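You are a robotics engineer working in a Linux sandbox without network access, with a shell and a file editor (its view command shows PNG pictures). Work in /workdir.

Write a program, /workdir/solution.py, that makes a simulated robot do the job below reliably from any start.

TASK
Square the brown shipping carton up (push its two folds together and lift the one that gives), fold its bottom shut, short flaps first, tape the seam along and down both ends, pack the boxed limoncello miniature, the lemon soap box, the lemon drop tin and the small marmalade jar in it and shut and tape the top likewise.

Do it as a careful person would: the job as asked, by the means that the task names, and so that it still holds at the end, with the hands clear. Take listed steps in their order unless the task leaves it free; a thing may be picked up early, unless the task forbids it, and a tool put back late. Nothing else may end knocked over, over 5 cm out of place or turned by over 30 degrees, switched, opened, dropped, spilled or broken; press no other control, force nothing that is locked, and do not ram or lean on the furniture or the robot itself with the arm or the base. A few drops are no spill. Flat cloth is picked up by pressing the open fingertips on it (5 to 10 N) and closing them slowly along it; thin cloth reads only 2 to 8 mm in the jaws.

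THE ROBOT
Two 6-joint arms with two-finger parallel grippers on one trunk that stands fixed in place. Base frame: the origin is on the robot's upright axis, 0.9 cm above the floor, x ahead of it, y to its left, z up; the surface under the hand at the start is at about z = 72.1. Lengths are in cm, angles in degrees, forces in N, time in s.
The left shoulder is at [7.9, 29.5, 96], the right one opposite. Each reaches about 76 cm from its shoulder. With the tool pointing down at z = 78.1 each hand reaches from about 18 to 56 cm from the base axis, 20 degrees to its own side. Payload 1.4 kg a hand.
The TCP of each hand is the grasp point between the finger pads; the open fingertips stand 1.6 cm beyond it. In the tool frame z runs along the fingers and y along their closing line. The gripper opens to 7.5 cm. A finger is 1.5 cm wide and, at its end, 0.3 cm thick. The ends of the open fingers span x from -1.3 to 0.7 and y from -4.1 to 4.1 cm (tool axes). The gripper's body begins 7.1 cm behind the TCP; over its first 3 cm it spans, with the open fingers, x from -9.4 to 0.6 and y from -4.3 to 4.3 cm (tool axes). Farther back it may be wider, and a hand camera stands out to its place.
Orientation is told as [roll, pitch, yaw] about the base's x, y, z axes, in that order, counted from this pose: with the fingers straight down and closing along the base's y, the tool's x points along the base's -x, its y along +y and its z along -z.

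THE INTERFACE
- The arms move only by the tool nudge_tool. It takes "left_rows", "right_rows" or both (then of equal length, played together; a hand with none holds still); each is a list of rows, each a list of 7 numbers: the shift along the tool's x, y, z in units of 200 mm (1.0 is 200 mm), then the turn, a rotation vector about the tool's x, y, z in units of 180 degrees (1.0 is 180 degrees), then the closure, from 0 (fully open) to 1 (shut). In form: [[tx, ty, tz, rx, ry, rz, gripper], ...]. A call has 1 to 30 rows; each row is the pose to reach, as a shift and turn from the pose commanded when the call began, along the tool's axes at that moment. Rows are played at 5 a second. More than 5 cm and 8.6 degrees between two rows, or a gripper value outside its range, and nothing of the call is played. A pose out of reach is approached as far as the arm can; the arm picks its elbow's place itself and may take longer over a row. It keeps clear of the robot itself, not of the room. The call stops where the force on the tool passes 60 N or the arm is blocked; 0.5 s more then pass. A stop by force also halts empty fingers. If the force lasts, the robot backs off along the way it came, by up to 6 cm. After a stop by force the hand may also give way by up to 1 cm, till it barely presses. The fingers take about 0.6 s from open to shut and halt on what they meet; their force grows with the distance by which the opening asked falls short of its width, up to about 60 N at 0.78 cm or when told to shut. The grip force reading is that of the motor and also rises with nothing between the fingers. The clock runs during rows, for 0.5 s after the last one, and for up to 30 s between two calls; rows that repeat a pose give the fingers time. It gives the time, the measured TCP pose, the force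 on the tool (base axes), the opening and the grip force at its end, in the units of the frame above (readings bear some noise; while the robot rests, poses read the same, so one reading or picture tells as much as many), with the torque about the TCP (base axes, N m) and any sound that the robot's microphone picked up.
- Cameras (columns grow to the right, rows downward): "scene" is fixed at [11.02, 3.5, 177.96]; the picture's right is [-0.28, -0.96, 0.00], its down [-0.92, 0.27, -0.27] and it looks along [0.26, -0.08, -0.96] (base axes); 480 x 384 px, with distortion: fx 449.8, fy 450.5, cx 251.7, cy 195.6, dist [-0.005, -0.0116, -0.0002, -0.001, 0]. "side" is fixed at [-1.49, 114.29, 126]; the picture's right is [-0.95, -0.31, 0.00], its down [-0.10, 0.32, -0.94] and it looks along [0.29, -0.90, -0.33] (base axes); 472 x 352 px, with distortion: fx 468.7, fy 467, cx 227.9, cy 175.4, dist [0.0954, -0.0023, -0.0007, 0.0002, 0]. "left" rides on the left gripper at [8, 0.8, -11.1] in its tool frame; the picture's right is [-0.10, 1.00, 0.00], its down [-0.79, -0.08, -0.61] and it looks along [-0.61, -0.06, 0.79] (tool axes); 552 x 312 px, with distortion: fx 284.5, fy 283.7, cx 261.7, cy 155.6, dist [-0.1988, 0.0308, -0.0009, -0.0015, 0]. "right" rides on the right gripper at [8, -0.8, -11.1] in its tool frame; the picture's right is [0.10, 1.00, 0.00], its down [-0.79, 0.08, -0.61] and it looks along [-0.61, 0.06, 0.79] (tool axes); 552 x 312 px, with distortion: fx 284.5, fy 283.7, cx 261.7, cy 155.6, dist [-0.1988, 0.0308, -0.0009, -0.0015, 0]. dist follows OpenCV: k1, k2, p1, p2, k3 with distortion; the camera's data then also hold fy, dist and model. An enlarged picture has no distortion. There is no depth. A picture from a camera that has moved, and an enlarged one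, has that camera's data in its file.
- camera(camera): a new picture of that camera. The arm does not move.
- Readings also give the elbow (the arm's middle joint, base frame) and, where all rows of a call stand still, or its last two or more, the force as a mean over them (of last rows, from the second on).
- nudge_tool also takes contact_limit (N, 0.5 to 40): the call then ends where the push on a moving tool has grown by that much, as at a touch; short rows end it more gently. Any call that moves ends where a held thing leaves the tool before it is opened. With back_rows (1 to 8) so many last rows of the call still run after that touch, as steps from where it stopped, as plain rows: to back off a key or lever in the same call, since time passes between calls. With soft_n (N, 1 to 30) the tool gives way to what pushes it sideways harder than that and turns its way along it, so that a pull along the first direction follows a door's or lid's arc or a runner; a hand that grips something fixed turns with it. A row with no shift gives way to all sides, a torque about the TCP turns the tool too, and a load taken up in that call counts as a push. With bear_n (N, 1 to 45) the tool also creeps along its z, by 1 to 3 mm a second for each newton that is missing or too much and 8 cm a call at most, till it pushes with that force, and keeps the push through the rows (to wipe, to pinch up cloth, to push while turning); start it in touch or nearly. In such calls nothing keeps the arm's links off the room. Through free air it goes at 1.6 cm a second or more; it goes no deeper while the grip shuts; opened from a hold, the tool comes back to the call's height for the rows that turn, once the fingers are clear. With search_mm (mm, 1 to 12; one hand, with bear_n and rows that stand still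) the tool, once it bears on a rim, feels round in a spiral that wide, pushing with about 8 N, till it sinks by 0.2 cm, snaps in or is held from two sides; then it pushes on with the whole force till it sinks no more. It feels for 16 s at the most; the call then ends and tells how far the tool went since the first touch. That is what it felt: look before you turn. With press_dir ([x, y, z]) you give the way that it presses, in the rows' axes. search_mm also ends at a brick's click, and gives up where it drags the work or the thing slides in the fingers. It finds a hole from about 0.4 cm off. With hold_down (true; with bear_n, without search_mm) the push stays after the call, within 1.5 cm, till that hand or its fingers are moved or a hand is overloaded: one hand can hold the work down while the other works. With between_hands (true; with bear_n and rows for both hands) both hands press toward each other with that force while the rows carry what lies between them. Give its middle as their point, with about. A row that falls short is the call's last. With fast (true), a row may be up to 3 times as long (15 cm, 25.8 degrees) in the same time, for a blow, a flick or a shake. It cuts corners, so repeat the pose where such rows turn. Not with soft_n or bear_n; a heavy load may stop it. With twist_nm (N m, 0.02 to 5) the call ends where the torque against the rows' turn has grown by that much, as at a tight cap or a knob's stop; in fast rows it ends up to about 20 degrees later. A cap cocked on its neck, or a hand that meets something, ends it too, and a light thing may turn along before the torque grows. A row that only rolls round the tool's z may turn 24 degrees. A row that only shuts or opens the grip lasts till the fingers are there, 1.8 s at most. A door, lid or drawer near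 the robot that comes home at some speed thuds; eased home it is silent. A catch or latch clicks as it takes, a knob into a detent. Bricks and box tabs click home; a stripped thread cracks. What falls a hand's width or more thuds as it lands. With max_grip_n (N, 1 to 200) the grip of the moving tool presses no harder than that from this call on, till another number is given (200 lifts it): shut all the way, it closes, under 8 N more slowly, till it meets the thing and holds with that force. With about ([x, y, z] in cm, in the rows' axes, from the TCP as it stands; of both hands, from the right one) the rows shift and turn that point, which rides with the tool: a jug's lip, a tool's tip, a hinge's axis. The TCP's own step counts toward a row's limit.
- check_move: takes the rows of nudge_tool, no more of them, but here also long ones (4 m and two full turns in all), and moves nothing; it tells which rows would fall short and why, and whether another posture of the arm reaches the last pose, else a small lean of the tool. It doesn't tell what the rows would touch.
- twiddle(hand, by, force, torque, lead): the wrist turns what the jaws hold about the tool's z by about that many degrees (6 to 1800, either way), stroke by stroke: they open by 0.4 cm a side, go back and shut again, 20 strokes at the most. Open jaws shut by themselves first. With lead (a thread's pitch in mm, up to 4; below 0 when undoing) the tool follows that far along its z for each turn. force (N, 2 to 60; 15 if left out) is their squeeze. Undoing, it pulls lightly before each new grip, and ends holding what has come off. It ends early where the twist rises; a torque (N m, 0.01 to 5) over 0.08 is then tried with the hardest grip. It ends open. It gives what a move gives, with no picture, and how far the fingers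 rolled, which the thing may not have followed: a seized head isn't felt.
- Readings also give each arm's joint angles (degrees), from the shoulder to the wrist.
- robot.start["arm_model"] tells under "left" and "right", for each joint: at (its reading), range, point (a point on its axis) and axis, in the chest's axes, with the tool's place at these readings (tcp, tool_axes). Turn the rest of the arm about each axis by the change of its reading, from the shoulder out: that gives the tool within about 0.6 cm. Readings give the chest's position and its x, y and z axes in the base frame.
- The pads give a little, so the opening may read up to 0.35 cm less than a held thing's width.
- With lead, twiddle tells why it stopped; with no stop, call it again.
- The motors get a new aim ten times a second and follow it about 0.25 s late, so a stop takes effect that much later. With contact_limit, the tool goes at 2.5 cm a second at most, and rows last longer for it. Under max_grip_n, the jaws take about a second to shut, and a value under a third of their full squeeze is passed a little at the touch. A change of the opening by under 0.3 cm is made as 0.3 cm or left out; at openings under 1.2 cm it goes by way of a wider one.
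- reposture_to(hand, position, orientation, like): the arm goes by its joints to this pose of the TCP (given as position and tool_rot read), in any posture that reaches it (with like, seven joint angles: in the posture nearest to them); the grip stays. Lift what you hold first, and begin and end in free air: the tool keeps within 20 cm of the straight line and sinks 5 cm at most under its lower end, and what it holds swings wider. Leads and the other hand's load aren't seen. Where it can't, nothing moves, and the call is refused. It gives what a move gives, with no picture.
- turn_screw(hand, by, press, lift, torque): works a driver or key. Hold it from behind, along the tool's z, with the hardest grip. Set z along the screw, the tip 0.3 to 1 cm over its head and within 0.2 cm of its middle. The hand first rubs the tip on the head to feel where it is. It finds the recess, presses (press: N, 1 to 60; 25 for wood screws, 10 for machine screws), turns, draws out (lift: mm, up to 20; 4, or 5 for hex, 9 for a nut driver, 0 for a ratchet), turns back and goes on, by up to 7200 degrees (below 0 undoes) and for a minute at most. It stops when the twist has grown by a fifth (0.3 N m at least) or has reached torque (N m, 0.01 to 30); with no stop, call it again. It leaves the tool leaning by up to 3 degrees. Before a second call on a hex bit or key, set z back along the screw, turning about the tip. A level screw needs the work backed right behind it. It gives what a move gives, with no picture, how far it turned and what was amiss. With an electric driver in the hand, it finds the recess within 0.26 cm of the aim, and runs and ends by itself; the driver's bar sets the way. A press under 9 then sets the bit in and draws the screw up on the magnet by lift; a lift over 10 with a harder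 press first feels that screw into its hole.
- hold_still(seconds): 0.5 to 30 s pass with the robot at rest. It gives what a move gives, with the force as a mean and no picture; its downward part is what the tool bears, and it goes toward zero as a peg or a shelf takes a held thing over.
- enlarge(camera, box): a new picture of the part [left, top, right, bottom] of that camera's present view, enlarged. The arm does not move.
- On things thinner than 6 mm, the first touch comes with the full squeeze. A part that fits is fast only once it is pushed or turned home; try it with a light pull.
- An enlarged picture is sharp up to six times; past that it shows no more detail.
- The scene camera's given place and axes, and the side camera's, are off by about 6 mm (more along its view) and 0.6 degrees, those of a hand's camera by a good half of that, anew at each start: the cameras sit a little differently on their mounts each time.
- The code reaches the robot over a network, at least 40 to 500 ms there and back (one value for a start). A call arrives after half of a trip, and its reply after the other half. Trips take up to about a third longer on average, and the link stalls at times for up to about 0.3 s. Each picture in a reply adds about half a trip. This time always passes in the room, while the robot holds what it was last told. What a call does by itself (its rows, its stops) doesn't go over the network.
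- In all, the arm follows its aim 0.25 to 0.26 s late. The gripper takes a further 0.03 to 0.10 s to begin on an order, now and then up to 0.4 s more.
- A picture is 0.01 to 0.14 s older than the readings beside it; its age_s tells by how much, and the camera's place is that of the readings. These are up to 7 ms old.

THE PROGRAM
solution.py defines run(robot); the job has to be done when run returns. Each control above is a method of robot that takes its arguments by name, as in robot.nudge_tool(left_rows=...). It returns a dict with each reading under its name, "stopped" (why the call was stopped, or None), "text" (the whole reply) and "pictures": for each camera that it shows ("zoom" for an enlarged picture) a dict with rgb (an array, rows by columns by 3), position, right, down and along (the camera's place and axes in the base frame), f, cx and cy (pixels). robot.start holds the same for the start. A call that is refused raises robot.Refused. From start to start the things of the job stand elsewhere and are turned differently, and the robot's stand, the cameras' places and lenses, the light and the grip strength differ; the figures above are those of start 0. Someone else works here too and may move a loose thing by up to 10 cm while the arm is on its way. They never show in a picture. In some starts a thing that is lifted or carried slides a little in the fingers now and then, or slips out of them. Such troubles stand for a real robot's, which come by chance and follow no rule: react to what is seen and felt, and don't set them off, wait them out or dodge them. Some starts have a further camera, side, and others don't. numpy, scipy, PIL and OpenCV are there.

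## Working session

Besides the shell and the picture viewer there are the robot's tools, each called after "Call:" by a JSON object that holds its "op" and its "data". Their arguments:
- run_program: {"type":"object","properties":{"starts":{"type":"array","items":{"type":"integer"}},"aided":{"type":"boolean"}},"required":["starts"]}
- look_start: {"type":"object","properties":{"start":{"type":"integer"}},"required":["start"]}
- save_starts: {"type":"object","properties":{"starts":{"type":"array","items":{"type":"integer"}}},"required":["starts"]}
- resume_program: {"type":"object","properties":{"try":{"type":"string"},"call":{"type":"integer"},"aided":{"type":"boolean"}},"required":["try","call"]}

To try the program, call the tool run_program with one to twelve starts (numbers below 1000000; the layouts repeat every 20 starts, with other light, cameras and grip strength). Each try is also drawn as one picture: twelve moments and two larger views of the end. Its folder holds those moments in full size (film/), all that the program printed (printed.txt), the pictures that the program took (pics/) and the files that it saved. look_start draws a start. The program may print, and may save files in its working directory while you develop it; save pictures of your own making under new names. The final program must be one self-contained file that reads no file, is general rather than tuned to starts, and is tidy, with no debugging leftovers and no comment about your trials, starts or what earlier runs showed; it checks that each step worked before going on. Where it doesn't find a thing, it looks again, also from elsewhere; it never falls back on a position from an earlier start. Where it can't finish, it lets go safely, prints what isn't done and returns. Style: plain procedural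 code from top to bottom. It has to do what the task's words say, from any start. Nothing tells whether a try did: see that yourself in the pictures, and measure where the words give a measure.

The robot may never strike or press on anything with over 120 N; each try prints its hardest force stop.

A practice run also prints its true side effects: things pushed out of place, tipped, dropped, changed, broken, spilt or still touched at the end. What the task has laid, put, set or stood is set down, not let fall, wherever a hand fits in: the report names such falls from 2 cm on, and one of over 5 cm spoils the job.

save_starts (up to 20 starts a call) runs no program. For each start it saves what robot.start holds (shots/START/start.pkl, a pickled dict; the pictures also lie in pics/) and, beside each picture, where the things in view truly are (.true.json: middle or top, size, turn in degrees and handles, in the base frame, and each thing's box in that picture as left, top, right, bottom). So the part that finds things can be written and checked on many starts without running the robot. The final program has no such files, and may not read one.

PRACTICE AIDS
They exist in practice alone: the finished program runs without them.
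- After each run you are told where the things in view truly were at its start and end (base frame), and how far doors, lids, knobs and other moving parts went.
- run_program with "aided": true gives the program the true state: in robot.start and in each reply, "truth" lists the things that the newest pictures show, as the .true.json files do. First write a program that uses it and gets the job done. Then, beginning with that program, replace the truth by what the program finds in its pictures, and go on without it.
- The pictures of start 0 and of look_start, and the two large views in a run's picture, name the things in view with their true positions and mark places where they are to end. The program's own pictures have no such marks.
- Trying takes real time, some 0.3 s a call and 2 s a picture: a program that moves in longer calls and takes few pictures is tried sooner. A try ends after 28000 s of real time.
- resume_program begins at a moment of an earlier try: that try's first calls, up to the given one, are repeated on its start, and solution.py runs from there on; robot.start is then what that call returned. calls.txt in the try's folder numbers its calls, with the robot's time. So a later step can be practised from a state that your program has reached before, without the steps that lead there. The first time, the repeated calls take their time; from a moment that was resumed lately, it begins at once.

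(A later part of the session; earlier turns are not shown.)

```bash
cd /workdir && cat src/tape.py
```

```text
# ---------------------------------------------------------------- the tape gun

ROLLER, ROLLER_RADIUS, GUN_WEIGHT, GUN_MIDDLE = vec(10.6, -6.15, 2.9), 1.2, 4.7, vec(-1, -0.5, 2.5)
GUN_BALLS = np.array([(*(2.8 * toward(a))[:2], 2.9, 3.1) for a in range(0, 360, 45)] + [(x, -2.75, 2.9, 1.8) for x in (-11, -14, -17.3)]
                     + [(6.5, -3.5, 2.9, 2.2)])
GUN_NOSE = np.array([(10.3, y, z, 2) for y in (-3, -6) for z in (1.5, 4.3)])
GUN_HANDLE, HOLD, END_WALL, LEGS = 2.2, 28, (LENGTH + BOARD) / 2 + ROLLER_RADIUS, {'bottom': 5.8, 'top': 4.7}
GUN_GRIP = placed((-7.2, -2.75, 0.9), rot((0, 1, 0), -20) @ down(180))


def gun_at(point, way, pitch):
    """The gun's pose with its roller at a point, heading this way, its handle tilted forward from upright."""
    R = axes(np.cross(UP, way), -UP * math.cos(math.radians(pitch)) - way * math.sin(math.radians(pitch)))
    return placed(point, R, ROLLER)


def swing_gun(goal, wary):
    """Takes the gun by its handle from behind and slides it over the bench."""
    G = S['poses']['gun']
    grips = [placed((x, -2.75, 1.2 + abs(tilt) / 30), rot((0, 1, 0), -lean) @ rot((1, 0, 0), tilt) @ down()) for x in (-9, -12) for lean in range(0, 51, 10)
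             for tilt in range(-28, 29, 7)]
    way = [shifted(G, 7 * UP)] + [between(G, goal, t) for t in np.linspace(0, 1, 5)] + [shifted(goal, 7 * UP)]
    paths = np.array(way) @ np.array(grips)[:, None]
    paths[:, (0, -1)] = eased('right', paths[:, (0, -1)])
    path = list(paths[choose('right', paths, -4 * np.abs(paths[:, 1, 2, 1]), 2, opening=6, boxes=boxes_but('gun'), touching=True)[0]])
    travel('right', path[0], 6)
    if wary and not see_close('right', 'gun'):
        return
    move(right=path[1], speed=6, wait=1)
    grip(right=0, wait=7, options={'max_grip_n': 14})
    rise = (measured('right')[2, 3] - path[1][2, 3]) * UP
    if abs(gap('right') - GUN_HANDLE) < 0.6 and rise[2] < 2:
        follow(right=[shifted(T, rise + UP) for T in path[1:-1] + path[-2:-1]] + [shifted(path[-2], rise)])
        note_thing('gun', goal)
    release('right', 6, [eased('right', shifted(measured('right'), 6 * UP))])


def bearing(G, push=(0, 0, 0)):
    """The right hand's aim that holds the gun in this pose and pushes so with its roller."""
    return pressing('right', G @ GUN_GRIP, (GUN_WEIGHT * UP, at(inv(GUN_GRIP), GUN_MIDDLE)), (push, at(inv(GUN_GRIP), ROLLER)))


def gun_move():
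    """The least shift and turn of the gun after which the right hand can take its handle with the camera to the front."""
    G = S['poses']['gun']
    moves = grid_of(range(-24, 5, 2), range(-12, 13, 2), range(-70, 81, 10))
    places = bench_pose((*G[:2, 3], heading(G[:3, 0])) + moves)
    room = room_for(places, GUN_BALLS[:, :3], 1 - np.minimum(GUN_BALLS[:, 0], 0), 'gun')
    bonus = np.minimum(room - 5, 0) - np.linalg.norm(moves * (1, 1, 0.08), axis=1) / 20 - 0.4 * moves.any(1)
    paths = np.stack([places @ pose(rise * UP) @ GUN_GRIP for rise in (0, 8)], 1)
    k = choose('right', paths, bonus, 2.2, opening=7, boxes=boxes_but('gun'), touching=True, partner=False)[0]
    if S.get('verbose') and moves[k].any(): print('   gun move', moves[k], 'room %.1f' % room[k])  #dev
    return moves[k].any(), places[k]


def note_gun_held(balls):
    S['held']['right'] = np.column_stack([at(inv(GUN_GRIP), balls[:, :3]), balls[:, 3]])


def carry_gun(G):
    """Takes the gun through free air to a pose; here its nose, too, has to keep clear of all things."""
    note_gun_held(np.vstack([GUN_BALLS, GUN_NOSE]))
    way = route('right', measured('right'), G @ GUN_GRIP, 5)
    note_gun_held(GUN_BALLS)
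    move(speed=22, right=[bearing(T @ inv(GUN_GRIP)) for T in way])


def take_gun():
    for attempt in range(6):
        see_thing('gun')
        needed, G = gun_move()
        if needed:
            swing_gun(G, attempt < 2)
            continue
        travel('right', shifted(G, 7 * UP) @ GUN_GRIP, 7)
        if attempt > 2 or see_close('right', 'gun'):
            move(right=G @ GUN_GRIP, speed=6, wait=2)
            grip(right=0, wait=5)
            print('   gun grip', gap('right'))  #dev
            if abs(gap('right') - GUN_HANDLE) < 0.6:
                del S['things']['gun']
                note_gun_held(GUN_BALLS)
                return move(right=[bearing(shifted(G, z * UP)) for z in (1, 7)], speed=8, wait=2)
            release('right', 7, [shifted(G, 7 * UP) @ GUN_GRIP])
    raise Failed('the tape gun cannot be taken')


def put_gun_back():
    for attempt in range(4):
        see_thing('gun')
        distance, angle = apart(S['poses']['gun'], S['gun home'])
        if distance < 2.5 and angle < 15:
            return
        swing_gun(S['gun home'], attempt < 1)
    raise Failed('the tape gun is not back in its place')


def lay_gun():
    """Lays the gun back where it was taken."""
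    G = S['poses']['gun']
    carry_gun(shifted(G, 7 * UP))
    move(right=[bearing(shifted(G, 0.5 * UP)), G @ GUN_GRIP], speed=3, wait=2)
    release('right', 7, [shifted(G, 7 * UP) @ GUN_GRIP])
    note_thing('gun', G)


def gun_over(end, ahead, rise):
    """The gun's pose with its roller so far along the seam from the middle, and so far above it."""
    return gun_at(seam_point(end, -ahead, rise), -S['carton'][:3, 0], np.interp(ahead, (-12, -7, 10.5, 12), (13, 18, 44, 54)))


def roller_now():
    return at(measured('right') @ inv(GUN_GRIP), ROLLER)


def rips_heard():
    """The tape rips every two centimetres or so as it comes off the roll, and snaps when it is cut."""
    return S['heard'].split('snap')[0].count('rip')


def roll(end, first, last, normal):
    """Presses the roller on a face of the carton and rolls it to a place or over the face's edge; counts the rips of the tape."""
    before, miss, depths, push = rips_heard(), np.zeros(3), [], 6.5 + 1.5 * normal[2]
    for place in np.linspace(first, last, 2 + int(math.dist(first, last) / 1.4)):
        G, near_edge = gun_over(end, *place), place[0] == -END_WALL and place[1] > -1.5
        move(right=bearing(shifted(G, miss), -(5 if near_edge else push) * normal), speed=4, wait=1)
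        while not (depths or normal[2] or rips_heard() > before) and push < 9:
            push += 1.5
            move(right=bearing(G, -push * normal), speed=4, wait=1)
        short = at(G, ROLLER) - roller_now()
        depths.append(short @ normal)
        miss = np.clip(miss + 0.6 * (short - normal * depths[-1]), -2.5, 2.5)
        if near_edge and depths[-1] > np.median(depths) + 0.6:
            break
        if depths[-1] > 3:
            move(right=bearing(shifted(G, 3 * normal)), speed=4)
            raise Failed('the carton gives way to the tape gun')
    if push > 6.5 and not normal[2]: print('   push', push)  #dev
    return rips_heard() - before


def best_hold(end, holds, bonus, stations, opening):
    """Of these poses, the one in which the left hand presses best while the gun passes these stations."""
    mates = np.array([gun_over(end, *station) @ GUN_GRIP for station in stations])
    shut = (S['carton'], S['angle'], {**S['folds'], **{(wall, end): 90 for wall in WALLS}})
    merit = merits('left', holds[:, None].repeat(len(mates), 1), bonus, opening=opening, touching=True, partner=mates, **surroundings([shut]))
    best = np.argsort(-merit)[:400]
    aims, share = utmost('left', holds[best], (-HOLD * UP, TIP))
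    k = np.argmax(merit[best] + 3 * share + 3 * np.minimum(arms_apart(aims[:, None], mates).min(1) - 6.5, 0))
    if S.get('verbose'): print('   hold %.1f share %.2f aim %.1f real %.1f' % (merit[best[k]] - bonus[best[k]], share[k], arms_apart(aims[k], mates).min(), 3 + clearance('left', holds[[best[k]] * len(mates)], opening, [], partner=mates)[1].min()), fm(solve_arm('left', holds[best[k]])[0], 0))  #dev
    return holds[best[k]], shut


def hold_shut(end):
    """The open fingers of the left hand, one on either side of the seam, press both long flaps down."""
    K = S['carton']
    turns = np.array([rot(UP, spin) @ rot(K[:3, 2], lean) @ axes(-UP, side * K[:3, 0]) for side in (1, -1) for lean in range(-50, 51, 5)
                      for spin in (0, -12, 12)])
    holds = placed([seam_point(end, along, 0.2) for along in (-3, -4.5)], turns).reshape(-1, 4, 4)
    bonus = -2 * holds[:, 2, 2] - np.abs(holds[:, :3, 1] @ K[:3, 0]) + np.tile((0.3, 0), len(turns))
    T, shut = best_hold(end, holds, bonus, [(-END_WALL, 1.2), (-7, 1.2)], FULL_GAP)
    travel('left', eased('left', shifted(T, 9 * UP)), FULL_GAP)
    move(speed=4, left=eased('left', shifted(T, 4 * UP)))
    for push in (7, 14, 21, HOLD):
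        height = np.clip(at(measured('left'), TIP)[2] - at(T, TIP)[2] - 2, 0, 2)
        move(speed=5, wait=1, left=pressing('left', shifted(T, height * UP), (-push * UP, TIP)))
    note_carton(*shut)
    return T


def hold_aside(end):
    """The closed fingers of the left hand press the carton down beside the way of the gun."""
    spots = [seam_point(end, along) + 6 * np.cross(UP, S['carton'][:3, 0]) for along in (-5, -2, 1, 4)]
    holds = placed(spots, slanted(range(-170, -49, 8), range(20, 69, 8), range(0, 360, 15))).reshape(-1, 4, 4)
    T = best_hold(end, holds, -2 * holds[:, 2, 2], ((-7, 1.2), (-3, 1.2), (2, 1.2), (7, 1.2), (12, 1.2), (12.5, -5)), 0.1)[0]
    travel('left', eased('left', shifted(T, 3 * UP)), 0.1)
    move(left=[T] + [pressing('left', T, (-push * UP, TIP)) for push in (8, HOLD)], speed=5, wait=2)
    return T


def cutting(end, tilt):
    """The gun's pose at the end of its run, tilted on to its blade."""
    G = gun_over(end, END_WALL, -LEGS[end])
    return turned(G, at(G, ROLLER), np.cross(UP, S['carton'][:3, 0]), tilt)


def tape_seam(end):
    """Runs the gun up one end wall, along the seam and down the other wall, and cuts the tape; tells whether all of it took."""
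    hold, way, top, leg = hold_shut(end), -S['carton'][:3, 0], ROLLER_RADIUS, -LEGS[end]
    carry_gun(gun_over(end, -END_WALL - 3, -4))
    S['heard'] = ''
    move(right=bearing(gun_over(end, -END_WALL, leg)), speed=4)
    roll(end, (-END_WALL, leg), (-END_WALL, top), -way)
    S['heard'] = S['heard'].split('snap')[-1]
    first_leg = rips_heard()
    roll(end, (np.clip((roller_now() - S['carton'][:3, 3]) @ way + 0.6, -10.2, -7.2), top), (-7, top), UP)
    move(left=[hold, shifted(hold, 4 * way + 6 * UP)], speed=8)
    hold = hold_aside(end)
    seam = roll(end, (-6, top), (10.4, top), UP)
    below_edge = min(roller_now()[2] - seam_point(end, 0, top)[2], 0) - 2
    corner = (10.6, top), (END_WALL, top), (END_WALL + 0.7, 0), (END_WALL + 0.4, below_edge)
    move(right=[bearing(gun_over(end, *place)) for place in corner], speed=4)
    last_leg = roll(end, (END_WALL, below_edge), (END_WALL, leg), way)
    if last_leg == 1:
        last_leg += roll(end, (END_WALL, leg - 0.4), (END_WALL, leg - 0.7), way)
    for tilt in (26, 32, 38):
        move(right=[bearing(cutting(end, a), -4 * way) for a in (0, tilt)], speed=4, turn_speed=15, wait=2)
        if 'snap' in S['heard']:
            break
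    move(right=[bearing(shifted(cutting(end, tilt), back * way)) for back in (0, 4)], speed=4)
    move(left=[hold, eased('left', shifted(hold, 5 * UP))], speed=8)
    print('   tape', first_leg, seam, last_leg, 'snap' in S['heard'], tilt)  #dev
    return min(first_leg, last_leg) >= 2 and seam >= 6 and 'snap' in S['heard']


def tape_shows(end):
    """Whether the seam is of a warmer colour than the flaps beside it, all along."""
    view = look('scene', S['carton'][:3, 3])
    spots = at(S['carton'], grid_of(np.linspace(-9, 9, 9), ENDS[end] * HEIGHT / 2, (-6, -5, 5, 6, -0.5, 0, 0.5)))
    warmth = sample(view['warmth'], project(view, spots)[0]).reshape(9, -1)
    print('   seam', fm(np.median(warmth[:, 4:], 1) - np.median(warmth[:, :4], 1), 1))  #dev
    return (np.median(warmth[:, 4:], 1) - np.median(warmth[:, :4], 1) > 0.08).all()
```

```bash
cd /workdir && cat src/base.py src/plan.py
```

```text
import itertools
import math

import cv2
import numpy as np
from scipy import ndimage, optimize
from scipy.spatial.transform import Rotation

HANDS = ('left', 'right')
SIDE = {'left': 1.0, 'right': -1.0}
FEET = {hand: np.array([6, 30 * SIDE[hand], 96]) for hand in HANDS}
UP = np.array([0.0, 0.0, 1.0])
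FINGERS_DOWN = np.diag([-1.0, 1.0, -1.0])
FULL_GAP, BENCH_HEIGHT = 7.5, 72.6
S = {}


class Failed(Exception):
    """A step could not be done."""


class Slipped(Failed):
    """What a hand held has left it."""


# ---------------------------------------------------------------- poses

def vec(*a):
    return np.array(a, float)


def unit(v):
    v = np.asarray(v, float)
    return v / (np.linalg.norm(v) + 1e-12)


def rot(axis, degrees):
    return cv2.Rodrigues(unit(axis) * math.radians(degrees))[0]


def rotvec(R):
    return np.degrees(Rotation.from_matrix(R).as_rotvec())


def from_rotvec(v):
    return cv2.Rodrigues(np.radians(np.asarray(v, float)))[0]


def pose(p=(0, 0, 0), R=np.eye(3)):
    """A 4 x 4 pose, or a stack of them."""
    T = np.zeros(np.broadcast_shapes(np.shape(p)[:-1], np.shape(R)[:-2]) + (4, 4))
    T[..., :3, :3], T[..., :3, 3], T[..., 3, 3] = R, p, 1
    return T


def inv(T):
    return pose(-T[:3, :3].T @ T[:3, 3], T[:3, :3].T)


def at(T, p):
    return np.asarray(p, float) @ T[:3, :3].T + T[:3, 3]


def shifted(T, d):
    return pose(T[:3, 3] + d, T[:3, :3])


def turned(T, point, axis, degrees):
    R = rot(axis, degrees)
    return pose(point + R @ (T[:3, 3] - point), R @ T[:3, :3])


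def axes(z, x):
    """Rotation whose z is given and whose x is as near as possible to the given one."""
    z = unit(z)
    x = unit(np.asarray(x, float) - z * np.dot(x, z))
    return np.column_stack([x, np.cross(z, x), z])


def down(yaw=0.0):
    return rot(UP, yaw) @ FINGERS_DOWN


def heading(v):
    return math.degrees(math.atan2(v[1], v[0]))


def toward(degrees):
    return vec(math.cos(math.radians(degrees)), math.sin(math.radians(degrees)), 0)


def wrap(a, period=360.0):
    return (a + period / 2) % period - period / 2


def between(A, B, t):
    return pose(A[:3, 3] * (1 - t) + B[:3, 3] * t, A[:3, :3] @ from_rotvec(t * rotvec(A[:3, :3].T @ B[:3, :3])))


def apart(A, B):
    return np.linalg.norm(A[:3, 3] - B[:3, 3]), np.linalg.norm(rotvec(A[:3, :3].T @ B[:3, :3]))


# ---------------------------------------------------------------- the arms

JOINT_RANGE = np.array([[-148, 173], [-88, 118], [24, 175], [-88, 88], [2, 178], [-118, 118]], float)
UPPER_ARM, FOREARM, ELBOW_OFFSET, WRIST_LINK = 26.4, 25.22, 13.76, 7.4
JOINT_STIFFNESS = vec(80, 80, 80, 10, 10, 10)
MOST_LAG, MOST_GIVE = vec(4, 4, 4, 12, 12, 8), 32
TIP = vec(0.5, 0, 1.6)
SAG = vec(0, 2.5, 0.3, 4.5, 3, 0)
WRIST_IN_TOOL = vec(-4.4, 0, -16.63)


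def solve_arm(hand, T):
    """Joint angles, the least room to a joint's end (degrees) and points of the arm, for one tool pose or many."""
    side, foot = SIDE[hand], FEET[hand]
    x, y, z = T[..., :3, 0], T[..., :3, 1], T[..., :3, 2]
    wrist = T[..., :3, 3] + T[..., :3, :3] @ WRIST_IN_TOOL
    azimuth = np.arctan2(wrist[..., 1] - foot[1], wrist[..., 0] - foot[0])
    out = np.stack([np.cos(azimuth), np.sin(azimuth), 0 * azimuth], -1)
    across = np.stack([-out[..., 1], out[..., 0], out[..., 2]], -1)

    def way(angle):
        return out * np.sin(angle)[..., None] + UP * np.cos(angle)[..., None]

    lean = np.arcsin(np.clip((z * across).sum(-1), -1, 1))
    pitch = np.arctan2((z * out).sum(-1), z[..., 2]) % (2 * math.pi)
    shoulder = foot + 2 * out
    bend = wrist - WRIST_LINK * way(pitch)
    r, h = ((bend - shoulder) * out).sum(-1), bend[..., 2] - foot[2]
    span = np.hypot(r, h)
    knee = np.arccos(np.clip((span ** 2 - UPPER_ARM ** 2 - FOREARM ** 2) / (2 * UPPER_ARM * FOREARM), -1, 1))
    lift = np.arctan2(r, h) - np.arctan2(FOREARM * np.sin(knee), UPPER_ARM + FOREARM * np.cos(knee))
    back = way(pitch + math.pi / 2)
    roll = np.arctan2((back * y).sum(-1), (back * x).sum(-1))
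    knee = knee + math.radians(ELBOW_OFFSET)
    q = np.degrees(np.stack([-side * azimuth, lift, knee, pitch - lift - knee, math.pi / 2 + side * lean, side * roll], -1))
    ends = JOINT_RANGE + np.abs(S['offsets'][hand])[:, None] * (1, -1)
    room = np.minimum(np.minimum(q - ends[:, 0], ends[:, 1] - q).min(-1), 6 * (UPPER_ARM + FOREARM - span))
    elbow = shoulder + UPPER_ARM * way(lift)
    crook = elbow + 6 * way(lift + knee - math.pi / 2) + 3 * way(lift + knee)
    return q, room, np.stack([shoulder, elbow, crook, bend, bend - 5.5 * back, wrist - 6 * back, wrist], -2)


ARM_CHAIN = np.array([(1 - t) * np.eye(7)[a] + t * np.eye(7)[b] for a, b, ts in (
    (0, 1, (0.4, 0.6, 0.8, 1)), (2, 3, (0, 0.2, 0.4, 0.6, 0.8, 1)), (4, 5, (0.3, 1)), (5, 6, (1,))) for t in ts])
ARM_RADII = vec(3.8, 3.8, 4, 4.8, 4.2, 3.6, 3.4, 3.4, 3.6, 4.2, 3, 3.7, 3.5)
PLATE = (pose((4, 0, 82.2)), vec(12, 42, 3.3))


FINGER = np.array([(0.45, 1.4, 0.2), (0.3, 0, 0.3), (-1, 0, 0.3), (-1.8, -0.9, 0.4), (0.1, -1.8, 0.55), (-2.6, -1.8, 0.55), (-0.1, -2.8, 0.7),
                   (-3.6, -2.8, 0.7), (-0.3, -3.8, 0.9), (-2.3, -3.8, 0.9), (-4.6, -3.8, 0.9), (-6.3, -5, 1), (-0.5, -6, 1.2), (-3, -6, 1.2),
                   (-5.6, -6, 1.2), (-8.2, -6.2, 1.2)])
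PALM = 2 * len(FINGER)


def hand_balls(hand, opening):
    """Balls (tool frame, with radius) that cover the hand: the fingers from their tips on, then from PALM on the rest."""
    balls = [(x, s * (opening / 2 + 0.8 * r), z, r) for x, z, r in FINGER for s in (1, -1)]
    balls += [(x, y, -7.8, 1.2) for x in (-0.5, -4.4, -8.3) for y in (-3.4, 0, 3.4)]
    balls += [(-4.4, 0, -10.5, 3.1), (-4.4, 0, -13.5, 3.1), (-8, 0, -9.8, 1.6)]
    balls += [(x, 0.8 * SIDE[hand], -12.4, r) for x, r in ((1, 0.9), (3.5, 0.9), (6, 0.9), (9, 2.0))]
    return np.array(balls)


def arm_balls(hand, T, opening, held=None):
    """Room to the joints' ends, and middles and radii of balls that cover hand, load and arm."""
    _, room, points = solve_arm(hand, T)
    local = hand_balls(hand, opening)
    if held is not None:
        local = np.vstack([local, held])
    middles = local[:, :3] @ np.swapaxes(T[..., :3, :3], -1, -2) + T[..., None, :3, 3]
    return room, np.concatenate([middles, ARM_CHAIN @ points], -2), np.r_[local[:, 3], ARM_RADII]


def ball_distances(a, b):
    return np.sqrt(np.abs((a ** 2).sum(-1)[..., None] + (b ** 2).sum(-1)[..., None, :] - 2 * a @ np.swapaxes(b, -1, -2).copy()))


def arms_apart(left, right):
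    (_, ours, radii), (_, theirs, _) = arm_balls('left', left, S['gap']['left']), arm_balls('right', right, S['gap']['right'])
    return (ball_distances(ours, theirs) - radii - radii[:, None]).min((-2, -1))


def box_distance(points, box):
    """How far points are outside a box (pose, half sizes); inside it, below zero."""
    T = np.asarray(box[0], points.dtype)[..., None, :3, :]
    x, y, z = (points[..., k] - T[..., k, 3] for k in range(3))
    a, b, c = (np.abs(x * T[..., 0, k] + y * T[..., 1, k] + z * T[..., 2, k]) - float(box[1][k]) for k in range(3))
    return np.sqrt(np.maximum(a, 0) ** 2 + np.maximum(b, 0) ** 2 + np.maximum(c, 0) ** 2) + np.minimum(np.maximum(np.maximum(a, b), c), 0)


def tool_pose(hand, q):
    """The tool pose at these joint angles, for one set or many."""
    side = SIDE[hand]
    q = np.radians(q)[..., None]
    out = np.cos(q[..., 0, :]) * vec(1, 0, 0) - side * np.sin(q[..., 0, :]) * vec(0, 1, 0)
    across = np.cross(UP, out)
    upper, fore, link = [out * np.sin(a) + UP * np.cos(a) for a in (
        q[..., 1, :], q[..., 1:3, :].sum(-2) - math.radians(ELBOW_OFFSET), q[..., 1:4, :].sum(-2))]
    wrist = FEET[hand] + 2 * out + UPPER_ARM * upper + FOREARM * fore + WRIST_LINK * link
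    z = link * np.sin(q[..., 4, :]) - side * across * np.cos(q[..., 4, :])
    back = np.cross(across, link)
    x = back * np.cos(q[..., 5, :]) - side * np.cross(z, back) * np.sin(q[..., 5, :])
    R = np.stack([x, np.cross(z, x), z], -1)
    return pose(wrist - R @ WRIST_IN_TOOL, R)


def eased(hand, T):
    """The poses, with the fingers tilted away from the shoulder as far as it takes to reach them with room to spare."""
    out = (T[..., :3, 3] - FEET[hand]) * vec(1, 1, 0)
    axis = np.cross(out, UP) / np.linalg.norm(out, axis=-1, keepdims=True)
    for _ in range(5):
        tilt = np.clip(0.5 * (9 - solve_arm(hand, T)[1]), 0, 6)[..., None] * axis
        T = pose(T[..., :3, 3], Rotation.from_rotvec(tilt.reshape(-1, 3), degrees=True).as_matrix().reshape(T[..., :3, :3].shape) @ T[..., :3, :3])
    return T


def jacobian(hand, q, point):
    """How far a point of the tool moves (m) for a radian of each joint."""
    T = tool_pose(hand, q[..., None, :] + np.eye(7, 6) * math.degrees(1e-3))
    places = T[..., :3, :3] @ point + T[..., :3, 3]
    return (places[..., :6, :] - places[..., 6:, :]) * 10


def corrected(hand, T, sense=1):
    """The true pose for one that the motors read; with sense -1, the reverse."""
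    q = solve_arm(hand, T)[0]
    return tool_pose(hand, q + sense * (S['offsets'][hand] - SAG * jacobian(hand, q, vec(-3, 0, -10))[..., 2]))


def within_range(hand, q):
    return tool_pose(hand, np.clip(q, *(JOINT_RANGE + (np.abs(S['offsets'][hand]) + 2)[:, None] * (1, -1)).T))


def off_plate(hand, T):
    _, middles, radii = arm_balls(hand, T, S['gap'][hand])
    return (box_distance(middles, PLATE) - radii).min(-1) >= 1.8


def reachable(hand, T):
    return (solve_arm(hand, T)[1] >= 1) & off_plate(hand, T)


def within_reach(hand, path):
    """The nearest poses that the arm can take."""
    T = np.array(path)
    for k in range(7):
        T[:, :3, 3] += np.outer(~off_plate(hand, T), (0.5 * (k > 2), 0, 0.5))
        T = within_range(hand, solve_arm(hand, T)[0])
    if np.abs(T - path).max() > 4 or not reachable(hand, T).all():
        print('   unreachable', *[(fm(T[:3, 3]), fm(solve_arm(hand, T)[0], 0), '%.0f' % solve_arm(hand, T)[1]) for T in path if not reachable(hand, T)][-1:])  #dev
        raise Failed('the %s hand cannot reach where it should go' % hand)
    return T


def utmost(hand, T, *pushes):
    """The aim under which the soft arm, held at T, exerts as much as it can of these (force, point of the tool) pairs; and that share."""
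    q = solve_arm(hand, T)[0]
    give = np.degrees(sum(jacobian(hand, q, point) @ push for push, point in pushes) / JOINT_STIFFNESS)
    whole = np.linalg.norm([give[..., 1:4].sum(-1), np.abs(give[..., 0]) + np.abs(give[..., 4]), give[..., 5]], axis=0)
    share = MOST_GIVE / np.maximum(np.maximum(whole, 1.3 * np.abs(give).max(-1)), MOST_GIVE)
    while True:
        aim = within_range(hand, q + share[..., None] * give)
        too_much = (share > 0) & ~reachable(hand, aim)
        if not too_much.any():
            return aim, share
        share = np.maximum(share - 0.1 * too_much, 0)


def pressing(hand, T, *pushes):
    return utmost(hand, T, *pushes)[0]


def note(reply):
    """Keeps the readings of a reply."""
    if 'left_position' in reply:
        S['reading'] = reply
    S['heard'] = S.get('heard', '') + str(reply.get('heard') or '')
    return reply


def read_pose(hand):
    r = S['reading']
    turn = Rotation.from_euler('xyz', r[hand + '_tool_rot'], degrees=True).as_matrix()
    return pose(r[hand + '_position'], turn @ FINGERS_DOWN)


def measured(hand):
    return corrected(hand, read_pose(hand))


def gap(hand):
    return S['reading'][hand + '_finger_gap']


def grip_force(hand):
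    return S['reading'][hand + '_finger_force']


def falls_short(reply):
    return 'short by' in reply['text']


def take_bearings(hand):
    """Makes the pose that a hand is in its commanded pose."""
    S['aim'][hand], S['sent'][hand] = measured(hand), read_pose(hand)
    try:
        note(S['robot'].reposture_to(hand=hand, position=S['reading'][hand + '_position'], orientation=S['reading'][hand + '_tool_rot']))
    except S['robot'].Refused as refusal:
        print('The', hand, 'arm stays as it is:', refusal)


def load_missing(hand):
    return S['held'][hand] is not None and min(gap(hand), grip_force(hand)) < 1.2


def check_loads():
    """A thing that has only settled in the fingers is gripped again after a moment; otherwise it has slipped out."""
    for hand in filter(load_missing, HANDS):
        note(S['robot'].hold_still(seconds=1.5))
        if load_missing(hand):
            S['held'][hand] = None
            raise Slipped('a thing slipped out of the %s hand' % hand)


def play(paths, gaps=None, **options):
    """Plays tool poses (base frame, five a second)."""
    count = max(len(p) for p in paths.values())
    gaps = {hand: (gaps or {}).get(hand, S['gap'][hand]) for hand in paths}
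    paths = {hand: within_reach(hand, path)[np.minimum(np.arange(count), len(path) - 1)] for hand, path in paths.items()}
    for first in range(0, count, 30):
        aims, rows = {hand: path[first:first + 30] for hand, path in paths.items()}, {}
        for hand, aim in aims.items():
            steps = inv(S['sent'][hand]) @ corrected(hand, aim, -1)
            closure = np.full(len(aim), np.clip(1 - gaps[hand] / FULL_GAP, 0, 1))
            rows[hand + '_rows'] = np.column_stack([steps[:, :3, 3] / 20, rotvec(steps[:, :3, :3]) / 180, closure]).tolist()
        if arms_apart(*(aims.get(hand, S['aim'][hand]) for hand in HANDS)).min() < 8 and falls_short(S['robot'].check_move(**rows)):
            raise Failed('the arms would meet')
        for hand, aim in aims.items():
            S['aim'][hand], S['sent'][hand], S['gap'][hand] = aim[-1], corrected(hand, aim[-1], -1), gaps[hand]
        reply = note(S['robot'].nudge_tool(**rows, **options))
        if reply['stopped'] or falls_short(reply):
            for hand in paths:
                S['aim'][hand], S['sent'][hand] = measured(hand), read_pose(hand)
                if not reply['stopped']:
                    take_bearings(hand)
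            if 'left the tool' not in reply['text']:
                raise Failed('a hand met something')
            check_loads()
            done = first + min(np.linalg.norm(aim - S['aim'][hand], axis=(1, 2)).argmin() for hand, aim in aims.items())
            return move(wait=2, **{hand: list(path[done:]) for hand, path in paths.items()})
        check_loads()


def move(speed=15.0, turn_speed=40.0, gaps=None, wait=0, options=None, **goals):
    """Takes one hand or both together along straight lines through the given poses."""
    goals = {hand: g if isinstance(g, list) else [g] for hand, g in goals.items()}
    paths = {hand: [] for hand in goals}
    last = {hand: S['aim'][hand] for hand in goals}
    for k in range(max(len(g) for g in goals.values())):
        ends = {hand: g[min(k, len(g) - 1)] for hand, g in goals.items()}
        lengths = [apart(last[hand], ends[hand]) for hand in goals]
        n = max(1, *(math.ceil(max(d * 5 / speed, a * 5 / turn_speed) - 1e-6) for d, a in lengths))
        for hand in goals:
            paths[hand] += [between(last[hand], ends[hand], (i + 1) / n) for i in range(n)]
        last = ends
    for hand in goals:
        paths[hand] += [last[hand]] * wait
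    play(paths, gaps, **(options or {}))


def follow(speed=6.0, **paths):
    """Goes through the poses one by one, each time aiming ahead by as much as the soft joints last fell short."""
    lag = {hand: np.zeros(6) for hand in paths}
    for step in zip(*paths.values()):
        move(speed, **{hand: within_range(hand, solve_arm(hand, T)[0] + lag[hand]) for hand, T in zip(paths, step)})
        for hand in paths:
            lag[hand] = np.clip(solve_arm(hand, S['aim'][hand])[0] - solve_arm(hand, measured(hand))[0], -MOST_LAG, MOST_LAG)


def grip(wait=3, options=None, **gaps):
    play({hand: [S['aim'][hand]] * wait for hand in gaps}, gaps, **(options or {}))


def release(hand, opening, way_out):
    """Lets the arm go slack, so that it won't jump, then opens the jaws and draws the hand away."""
    move(speed=6, **{hand: between(S['aim'][hand], measured(hand), 0.8)})
    S['held'][hand] = None
    grip(**{hand: min(opening, FULL_GAP)})
    move(speed=8, options={'max_grip_n': 200}, **{hand: list(way_out)})


def begin(robot):
    S.clear()
    S['robot'] = robot
    note(robot.start)
    S['offsets'] = {hand: np.zeros(6) for hand in HANDS}
    S['mounts'] = {camera: np.eye(4) for camera in HANDS + ('scene',)}
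    S['sent'] = {hand: read_pose(hand) for hand in HANDS}
    S['aim'] = {hand: measured(hand) for hand in HANDS}
    S['gap'] = {hand: FULL_GAP for hand in HANDS}
    S['held'] = {hand: None for hand in HANDS}
    S.update(things={}, poses={}, sizes={}, folds={}, table=BENCH_HEIGHT, taped=None)

# ---------------------------------------------------------------- the carton's shape

LENGTH, WIDTH, HEIGHT, BOARD, FLAP = 22.0, 15.0, 10.1, 0.35, 7.55
WALLS = ('front', 'right', 'back', 'left')
ENDS = {'bottom': -1, 'top': 1}


def panels(K, angle=90.0, folds=None):
    """Boxes (pose, half sizes) of walls and flaps. K is the carton's middle: x along the long walls, y to its top."""
    half = WIDTH / 2 * vec(math.cos(math.radians(angle)), 0, math.sin(math.radians(angle)))
    corners = [vec(x * LENGTH / 2, 0, 0) + s * half for x, s in ((-1, -1), (1, -1), (1, 1), (-1, 1))]
    boxes = {}
    for i, wall in enumerate(WALLS):
        a, b = corners[i], corners[(i + 1) % 4]
        span, height = np.linalg.norm(b - a) / 2, HEIGHT / 2 - BOARD * (i % 2)
        W = K @ pose((a + b) / 2, axes(np.cross(b - a, (0, 1, 0)), b - a)) @ pose((0, 0, -BOARD / 2))
        boxes[wall] = (W, vec(span, height, BOARD / 2))
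        for end, s in ENDS.items():
            hinge = W @ pose((0, s * height, 0), rot((s, 0, 0), (folds or {}).get((wall, end), 0.0)))
            boxes[wall, end] = (hinge @ pose((0, s * FLAP / 2, 0)), vec(span - BOARD, FLAP / 2, BOARD / 2))
    return boxes


# ---------------------------------------------------------------- keeping clear

def other(hand):
    return HANDS[hand == 'left']


def clearance(hand, T, opening=None, boxes=None, touching=False, partner=True, handled=()):
    """Room to the joints' ends and distance to all that is known, for a stack of tool poses; fingers may meet handled boxes."""
    room, middles, radii = arm_balls(hand, T, S['gap'][hand] if opening is None else opening, S['held'][hand])
    if boxes is None:
        boxes = [box for thing in S['things'].values() for box in thing]
    middles = np.moveaxis(np.ascontiguousarray(np.moveaxis(middles, -1, 0), np.float32), 0, -1)
    free = middles[..., 2] - float(S['table'])
    for box in boxes:
        free = np.minimum(free, box_distance(middles, box))
    if touching:
        free[..., :PALM] = (free[..., :PALM] - radii[:PALM]) * np.repeat(8 / (1.8 - FINGER[:, 1]), 2) + radii[:PALM]
        free[..., :2] = 9
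    for box in handled:
        free[..., PALM:] = np.minimum(free[..., PALM:], box_distance(middles[..., PALM:, :], box) + 1)
    free = np.minimum(free, box_distance(middles, PLATE) - 1.5)
    for place in FEET.values():
        foot = box_distance(middles[..., :-len(ARM_RADII), :], (pose(place - 4 * UP), vec(6, 6, 8)))
        free[..., :-len(ARM_RADII)] = np.minimum(free[..., :-len(ARM_RADII)], foot - 1.5)
    if partner is not False:
        mate = other(hand)
        _, theirs, sizes = arm_balls(mate, measured(mate) if partner is True else partner, S['gap'][mate], S['held'][mate])
        free = np.minimum(free, (ball_distances(middles, np.float32(theirs)) - sizes).min(-1) - 3)
    return room, (free - radii).min(-1)


def joint_line(hand, a, b, step=3.5, turn_step=8.0):
    """Tool poses along a straight line between two sets of joint angles."""
    T = tool_pose(hand, np.linspace(a, b, 13))
    shift = np.linalg.norm(np.diff(T[:, :3, 3], axis=0), axis=1).max()
    turn = np.linalg.norm(rotvec(T[1:, :3, :3] @ np.swapaxes(T[:-1, :3, :3], 1, 2)), axis=1).max()
    return tool_pose(hand, np.linspace(a, b, 2 + int(12 * max(shift / step, turn / turn_step)))[1:])


def route(hand, start, goal, margin):
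    """Tool poses of a clear way between two poses, by up to two stations."""
    ends = np.array([start, goal])
    a, b = solve_arm(hand, ends)[0]
    end_room = clearance(hand, ends)[1] - 0.3

    def clear(p, q):
        T = joint_line(hand, p, q, 2.0, 5.0)
        away = np.linalg.norm(T[:, None, :3, 3] - ends[:, :3, 3], axis=-1)
        return (clearance(hand, T)[1] >= np.minimum(margin, (end_room + 0.2 * away).min(1))).all()

    def length(*way):
        return sum(np.linalg.norm((p - q) * vec(1, 1, 0.7, 0.4, 0.4, 0.25), axis=-1) for p, q in zip(way, way[1:]))

    way = [a, b]
    if not clear(a, b):
        dice = np.random.default_rng(0)
        stations = a + (b - a) * dice.random((900, 1)) + dice.normal(size=(900, 6)) * dice.uniform(4, 35, (900, 1))
        stations = np.clip(stations, JOINT_RANGE[:, 0] + vec(5, 5, 30, 5, 8, 5), JOINT_RANGE[:, 1] - 8)
        T = tool_pose(hand, stations)
        stations = stations[(clearance(hand, T)[1] > margin) & (np.abs(solve_arm(hand, T)[0] - stations).max(1) < 1)]
        firsts, lasts = [], []
        for q in stations[np.argsort(length(a, stations, b))]:
            first, last = clear(a, q), clear(q, b)
            ways = [[a, q, b]] if first and last else [[a, q, p, b] for p in lasts[:5] if first] + [[a, p, q, b] for p in firsts[:5] if last]
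            way = next((w for w in ways if len(w) == 3 or clear(w[1], w[2])), None)
            if way:
                break
            firsts, lasts = firsts + [q] * int(first), lasts + [q] * int(last)
        else:
            if margin < 1:
                raise Failed('no clear way for the %s hand' % hand)
            return route(hand, start, goal, margin - 1.5)
    return [T for p, q in zip(way, way[1:]) for T in joint_line(hand, p, q)]


def way_out(hand, margin):
    """Tool poses that lead a hand off the nearest things by the steepest way, till it is so far from them."""
    way, dice = [S['aim'][hand]], np.random.default_rng(0)
    while (now := clearance(hand, way[-1])[1]) < margin:
        steps = dice.normal(size=(300, 6))
        T = within_range(hand, solve_arm(hand, way[-1])[0] + steps / np.linalg.norm(steps, axis=1, keepdims=True) * vec(2, 2, 2.5, 3.5, 3.5, 4))
        room, free = clearance(hand, T)
        k = np.argmax(free * (room > 3))
        if room[k] <= 3 or free[k] < now + 0.2:
            break
        way.append(T[k])
    return way


def travel(hand, goal, opening=None, margin=3.0):
    """Takes a hand through free air to a pose."""
    room, free = clearance(hand, goal, opening)
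    if room < -15 or free < -1.5:
        raise Failed('the %s hand cannot reach where it should go' % hand)
    before = S['gap'][hand]
    S['gap'][hand] = max(before, opening or 0)
    way = route(hand, S['aim'][hand], goal, margin) + [goal]
    if S['held'][hand] is None:
        play({hand: way}, {hand: before if opening is None else opening})
    else:
        move(speed=10, turn_speed=24, **{hand: way})


def slanted(azimuths, leans, rolls):
    """All hand rotations with the fingers leaning so far from straight down toward these headings, and so rolled."""
    grid = np.stack(np.meshgrid(azimuths, -np.asarray(leans, float), rolls, indexing='ij'), -1).reshape(-1, 3)
    return Rotation.from_euler('ZYZ', grid, degrees=True).as_matrix() @ FINGERS_DOWN


def placed(points, R, spot=TIP):
    """Tool poses that put a spot of the hand at these points; for a stack of rotations, one row of poses for each."""
    R = R[:, None] if R.ndim == 3 else R
    return pose(np.asarray(points, float) - R @ np.asarray(spot, float), R)


def merits(hand, paths, bonus=0.0, enough=2.5, **settings):
    """How well each of these paths (paths x poses x 4 x 4) keeps clear of things and of the joints' ends."""
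    room = solve_arm(hand, paths)[1].min(1)
    able = room > 3
    free = np.full(len(paths), -99.0)
    if able.any():
        free[able] = clearance(hand, paths[able], **settings)[1].min(1)
    least = np.minimum(free, room / 6)
    return np.minimum(least, enough) + 3 * np.minimum(least - 0.5, 0) + 0.05 * np.minimum(free, 6) + 0.01 * np.minimum(room, 30) + bonus


def choose(hand, paths, bonus=0.0, enough=2.5, **settings):
    """Which of these paths is the best, and its merit."""
    merit = merits(hand, paths, bonus, enough, **settings)
    k = np.argmax(merit)
    dbg_choice(hand, paths[k], settings)  #dev
    return k, merit[k]


def pairs_apart(lefts, rights, opening):
    """The least distance between the two arms, for each of the left paths with each of the right; the fingers may come nearer."""
    (_, ours, radii), (_, theirs, _) = arm_balls('left', lefts, opening), arm_balls('right', rights, opening)
    radii, theirs = np.float32(radii - 0.8 * (np.arange(len(radii)) < PALM)), np.float32(theirs)
    return np.array([(ball_distances(balls, theirs) - (radii + radii[:, None])).reshape(len(rights), -1).min(1) for balls in np.float32(ours)])


def choose_pair(paths, bonus, enough=1.5, **settings):
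    """The best two paths to be played together, one of each hand's."""
    best = {}
    for hand in HANDS:
        merit = merits(hand, paths[hand], bonus[hand], enough, partner=False, **settings)
        order = np.argsort(-merit)[:max(1, np.sum(merit > merit.max() - 4))]
        order = order[np.unique(np.geomspace(1, len(order), 70).astype(int) - 1)]
        best[hand] = paths[hand][order], merit[order]
    free = pairs_apart(best['left'][0], best['right'][0], settings['opening'])
    total = best['left'][1][:, None] + best['right'][1] + np.minimum(free, 5) + 3 * np.minimum(free - 3.5, 0)
    pair = {hand: best[hand][0][k] for hand, k in zip(HANDS, np.unravel_index(total.argmax(), total.shape))}
    for h in HANDS: dbg_choice(h, pair[h], dict(settings, partner=False))  #dev
    if S.get('verbose', 0) > 1: print('   apart %.1f' % arms_apart(*pair.values()).min())  #dev
    return pair
```

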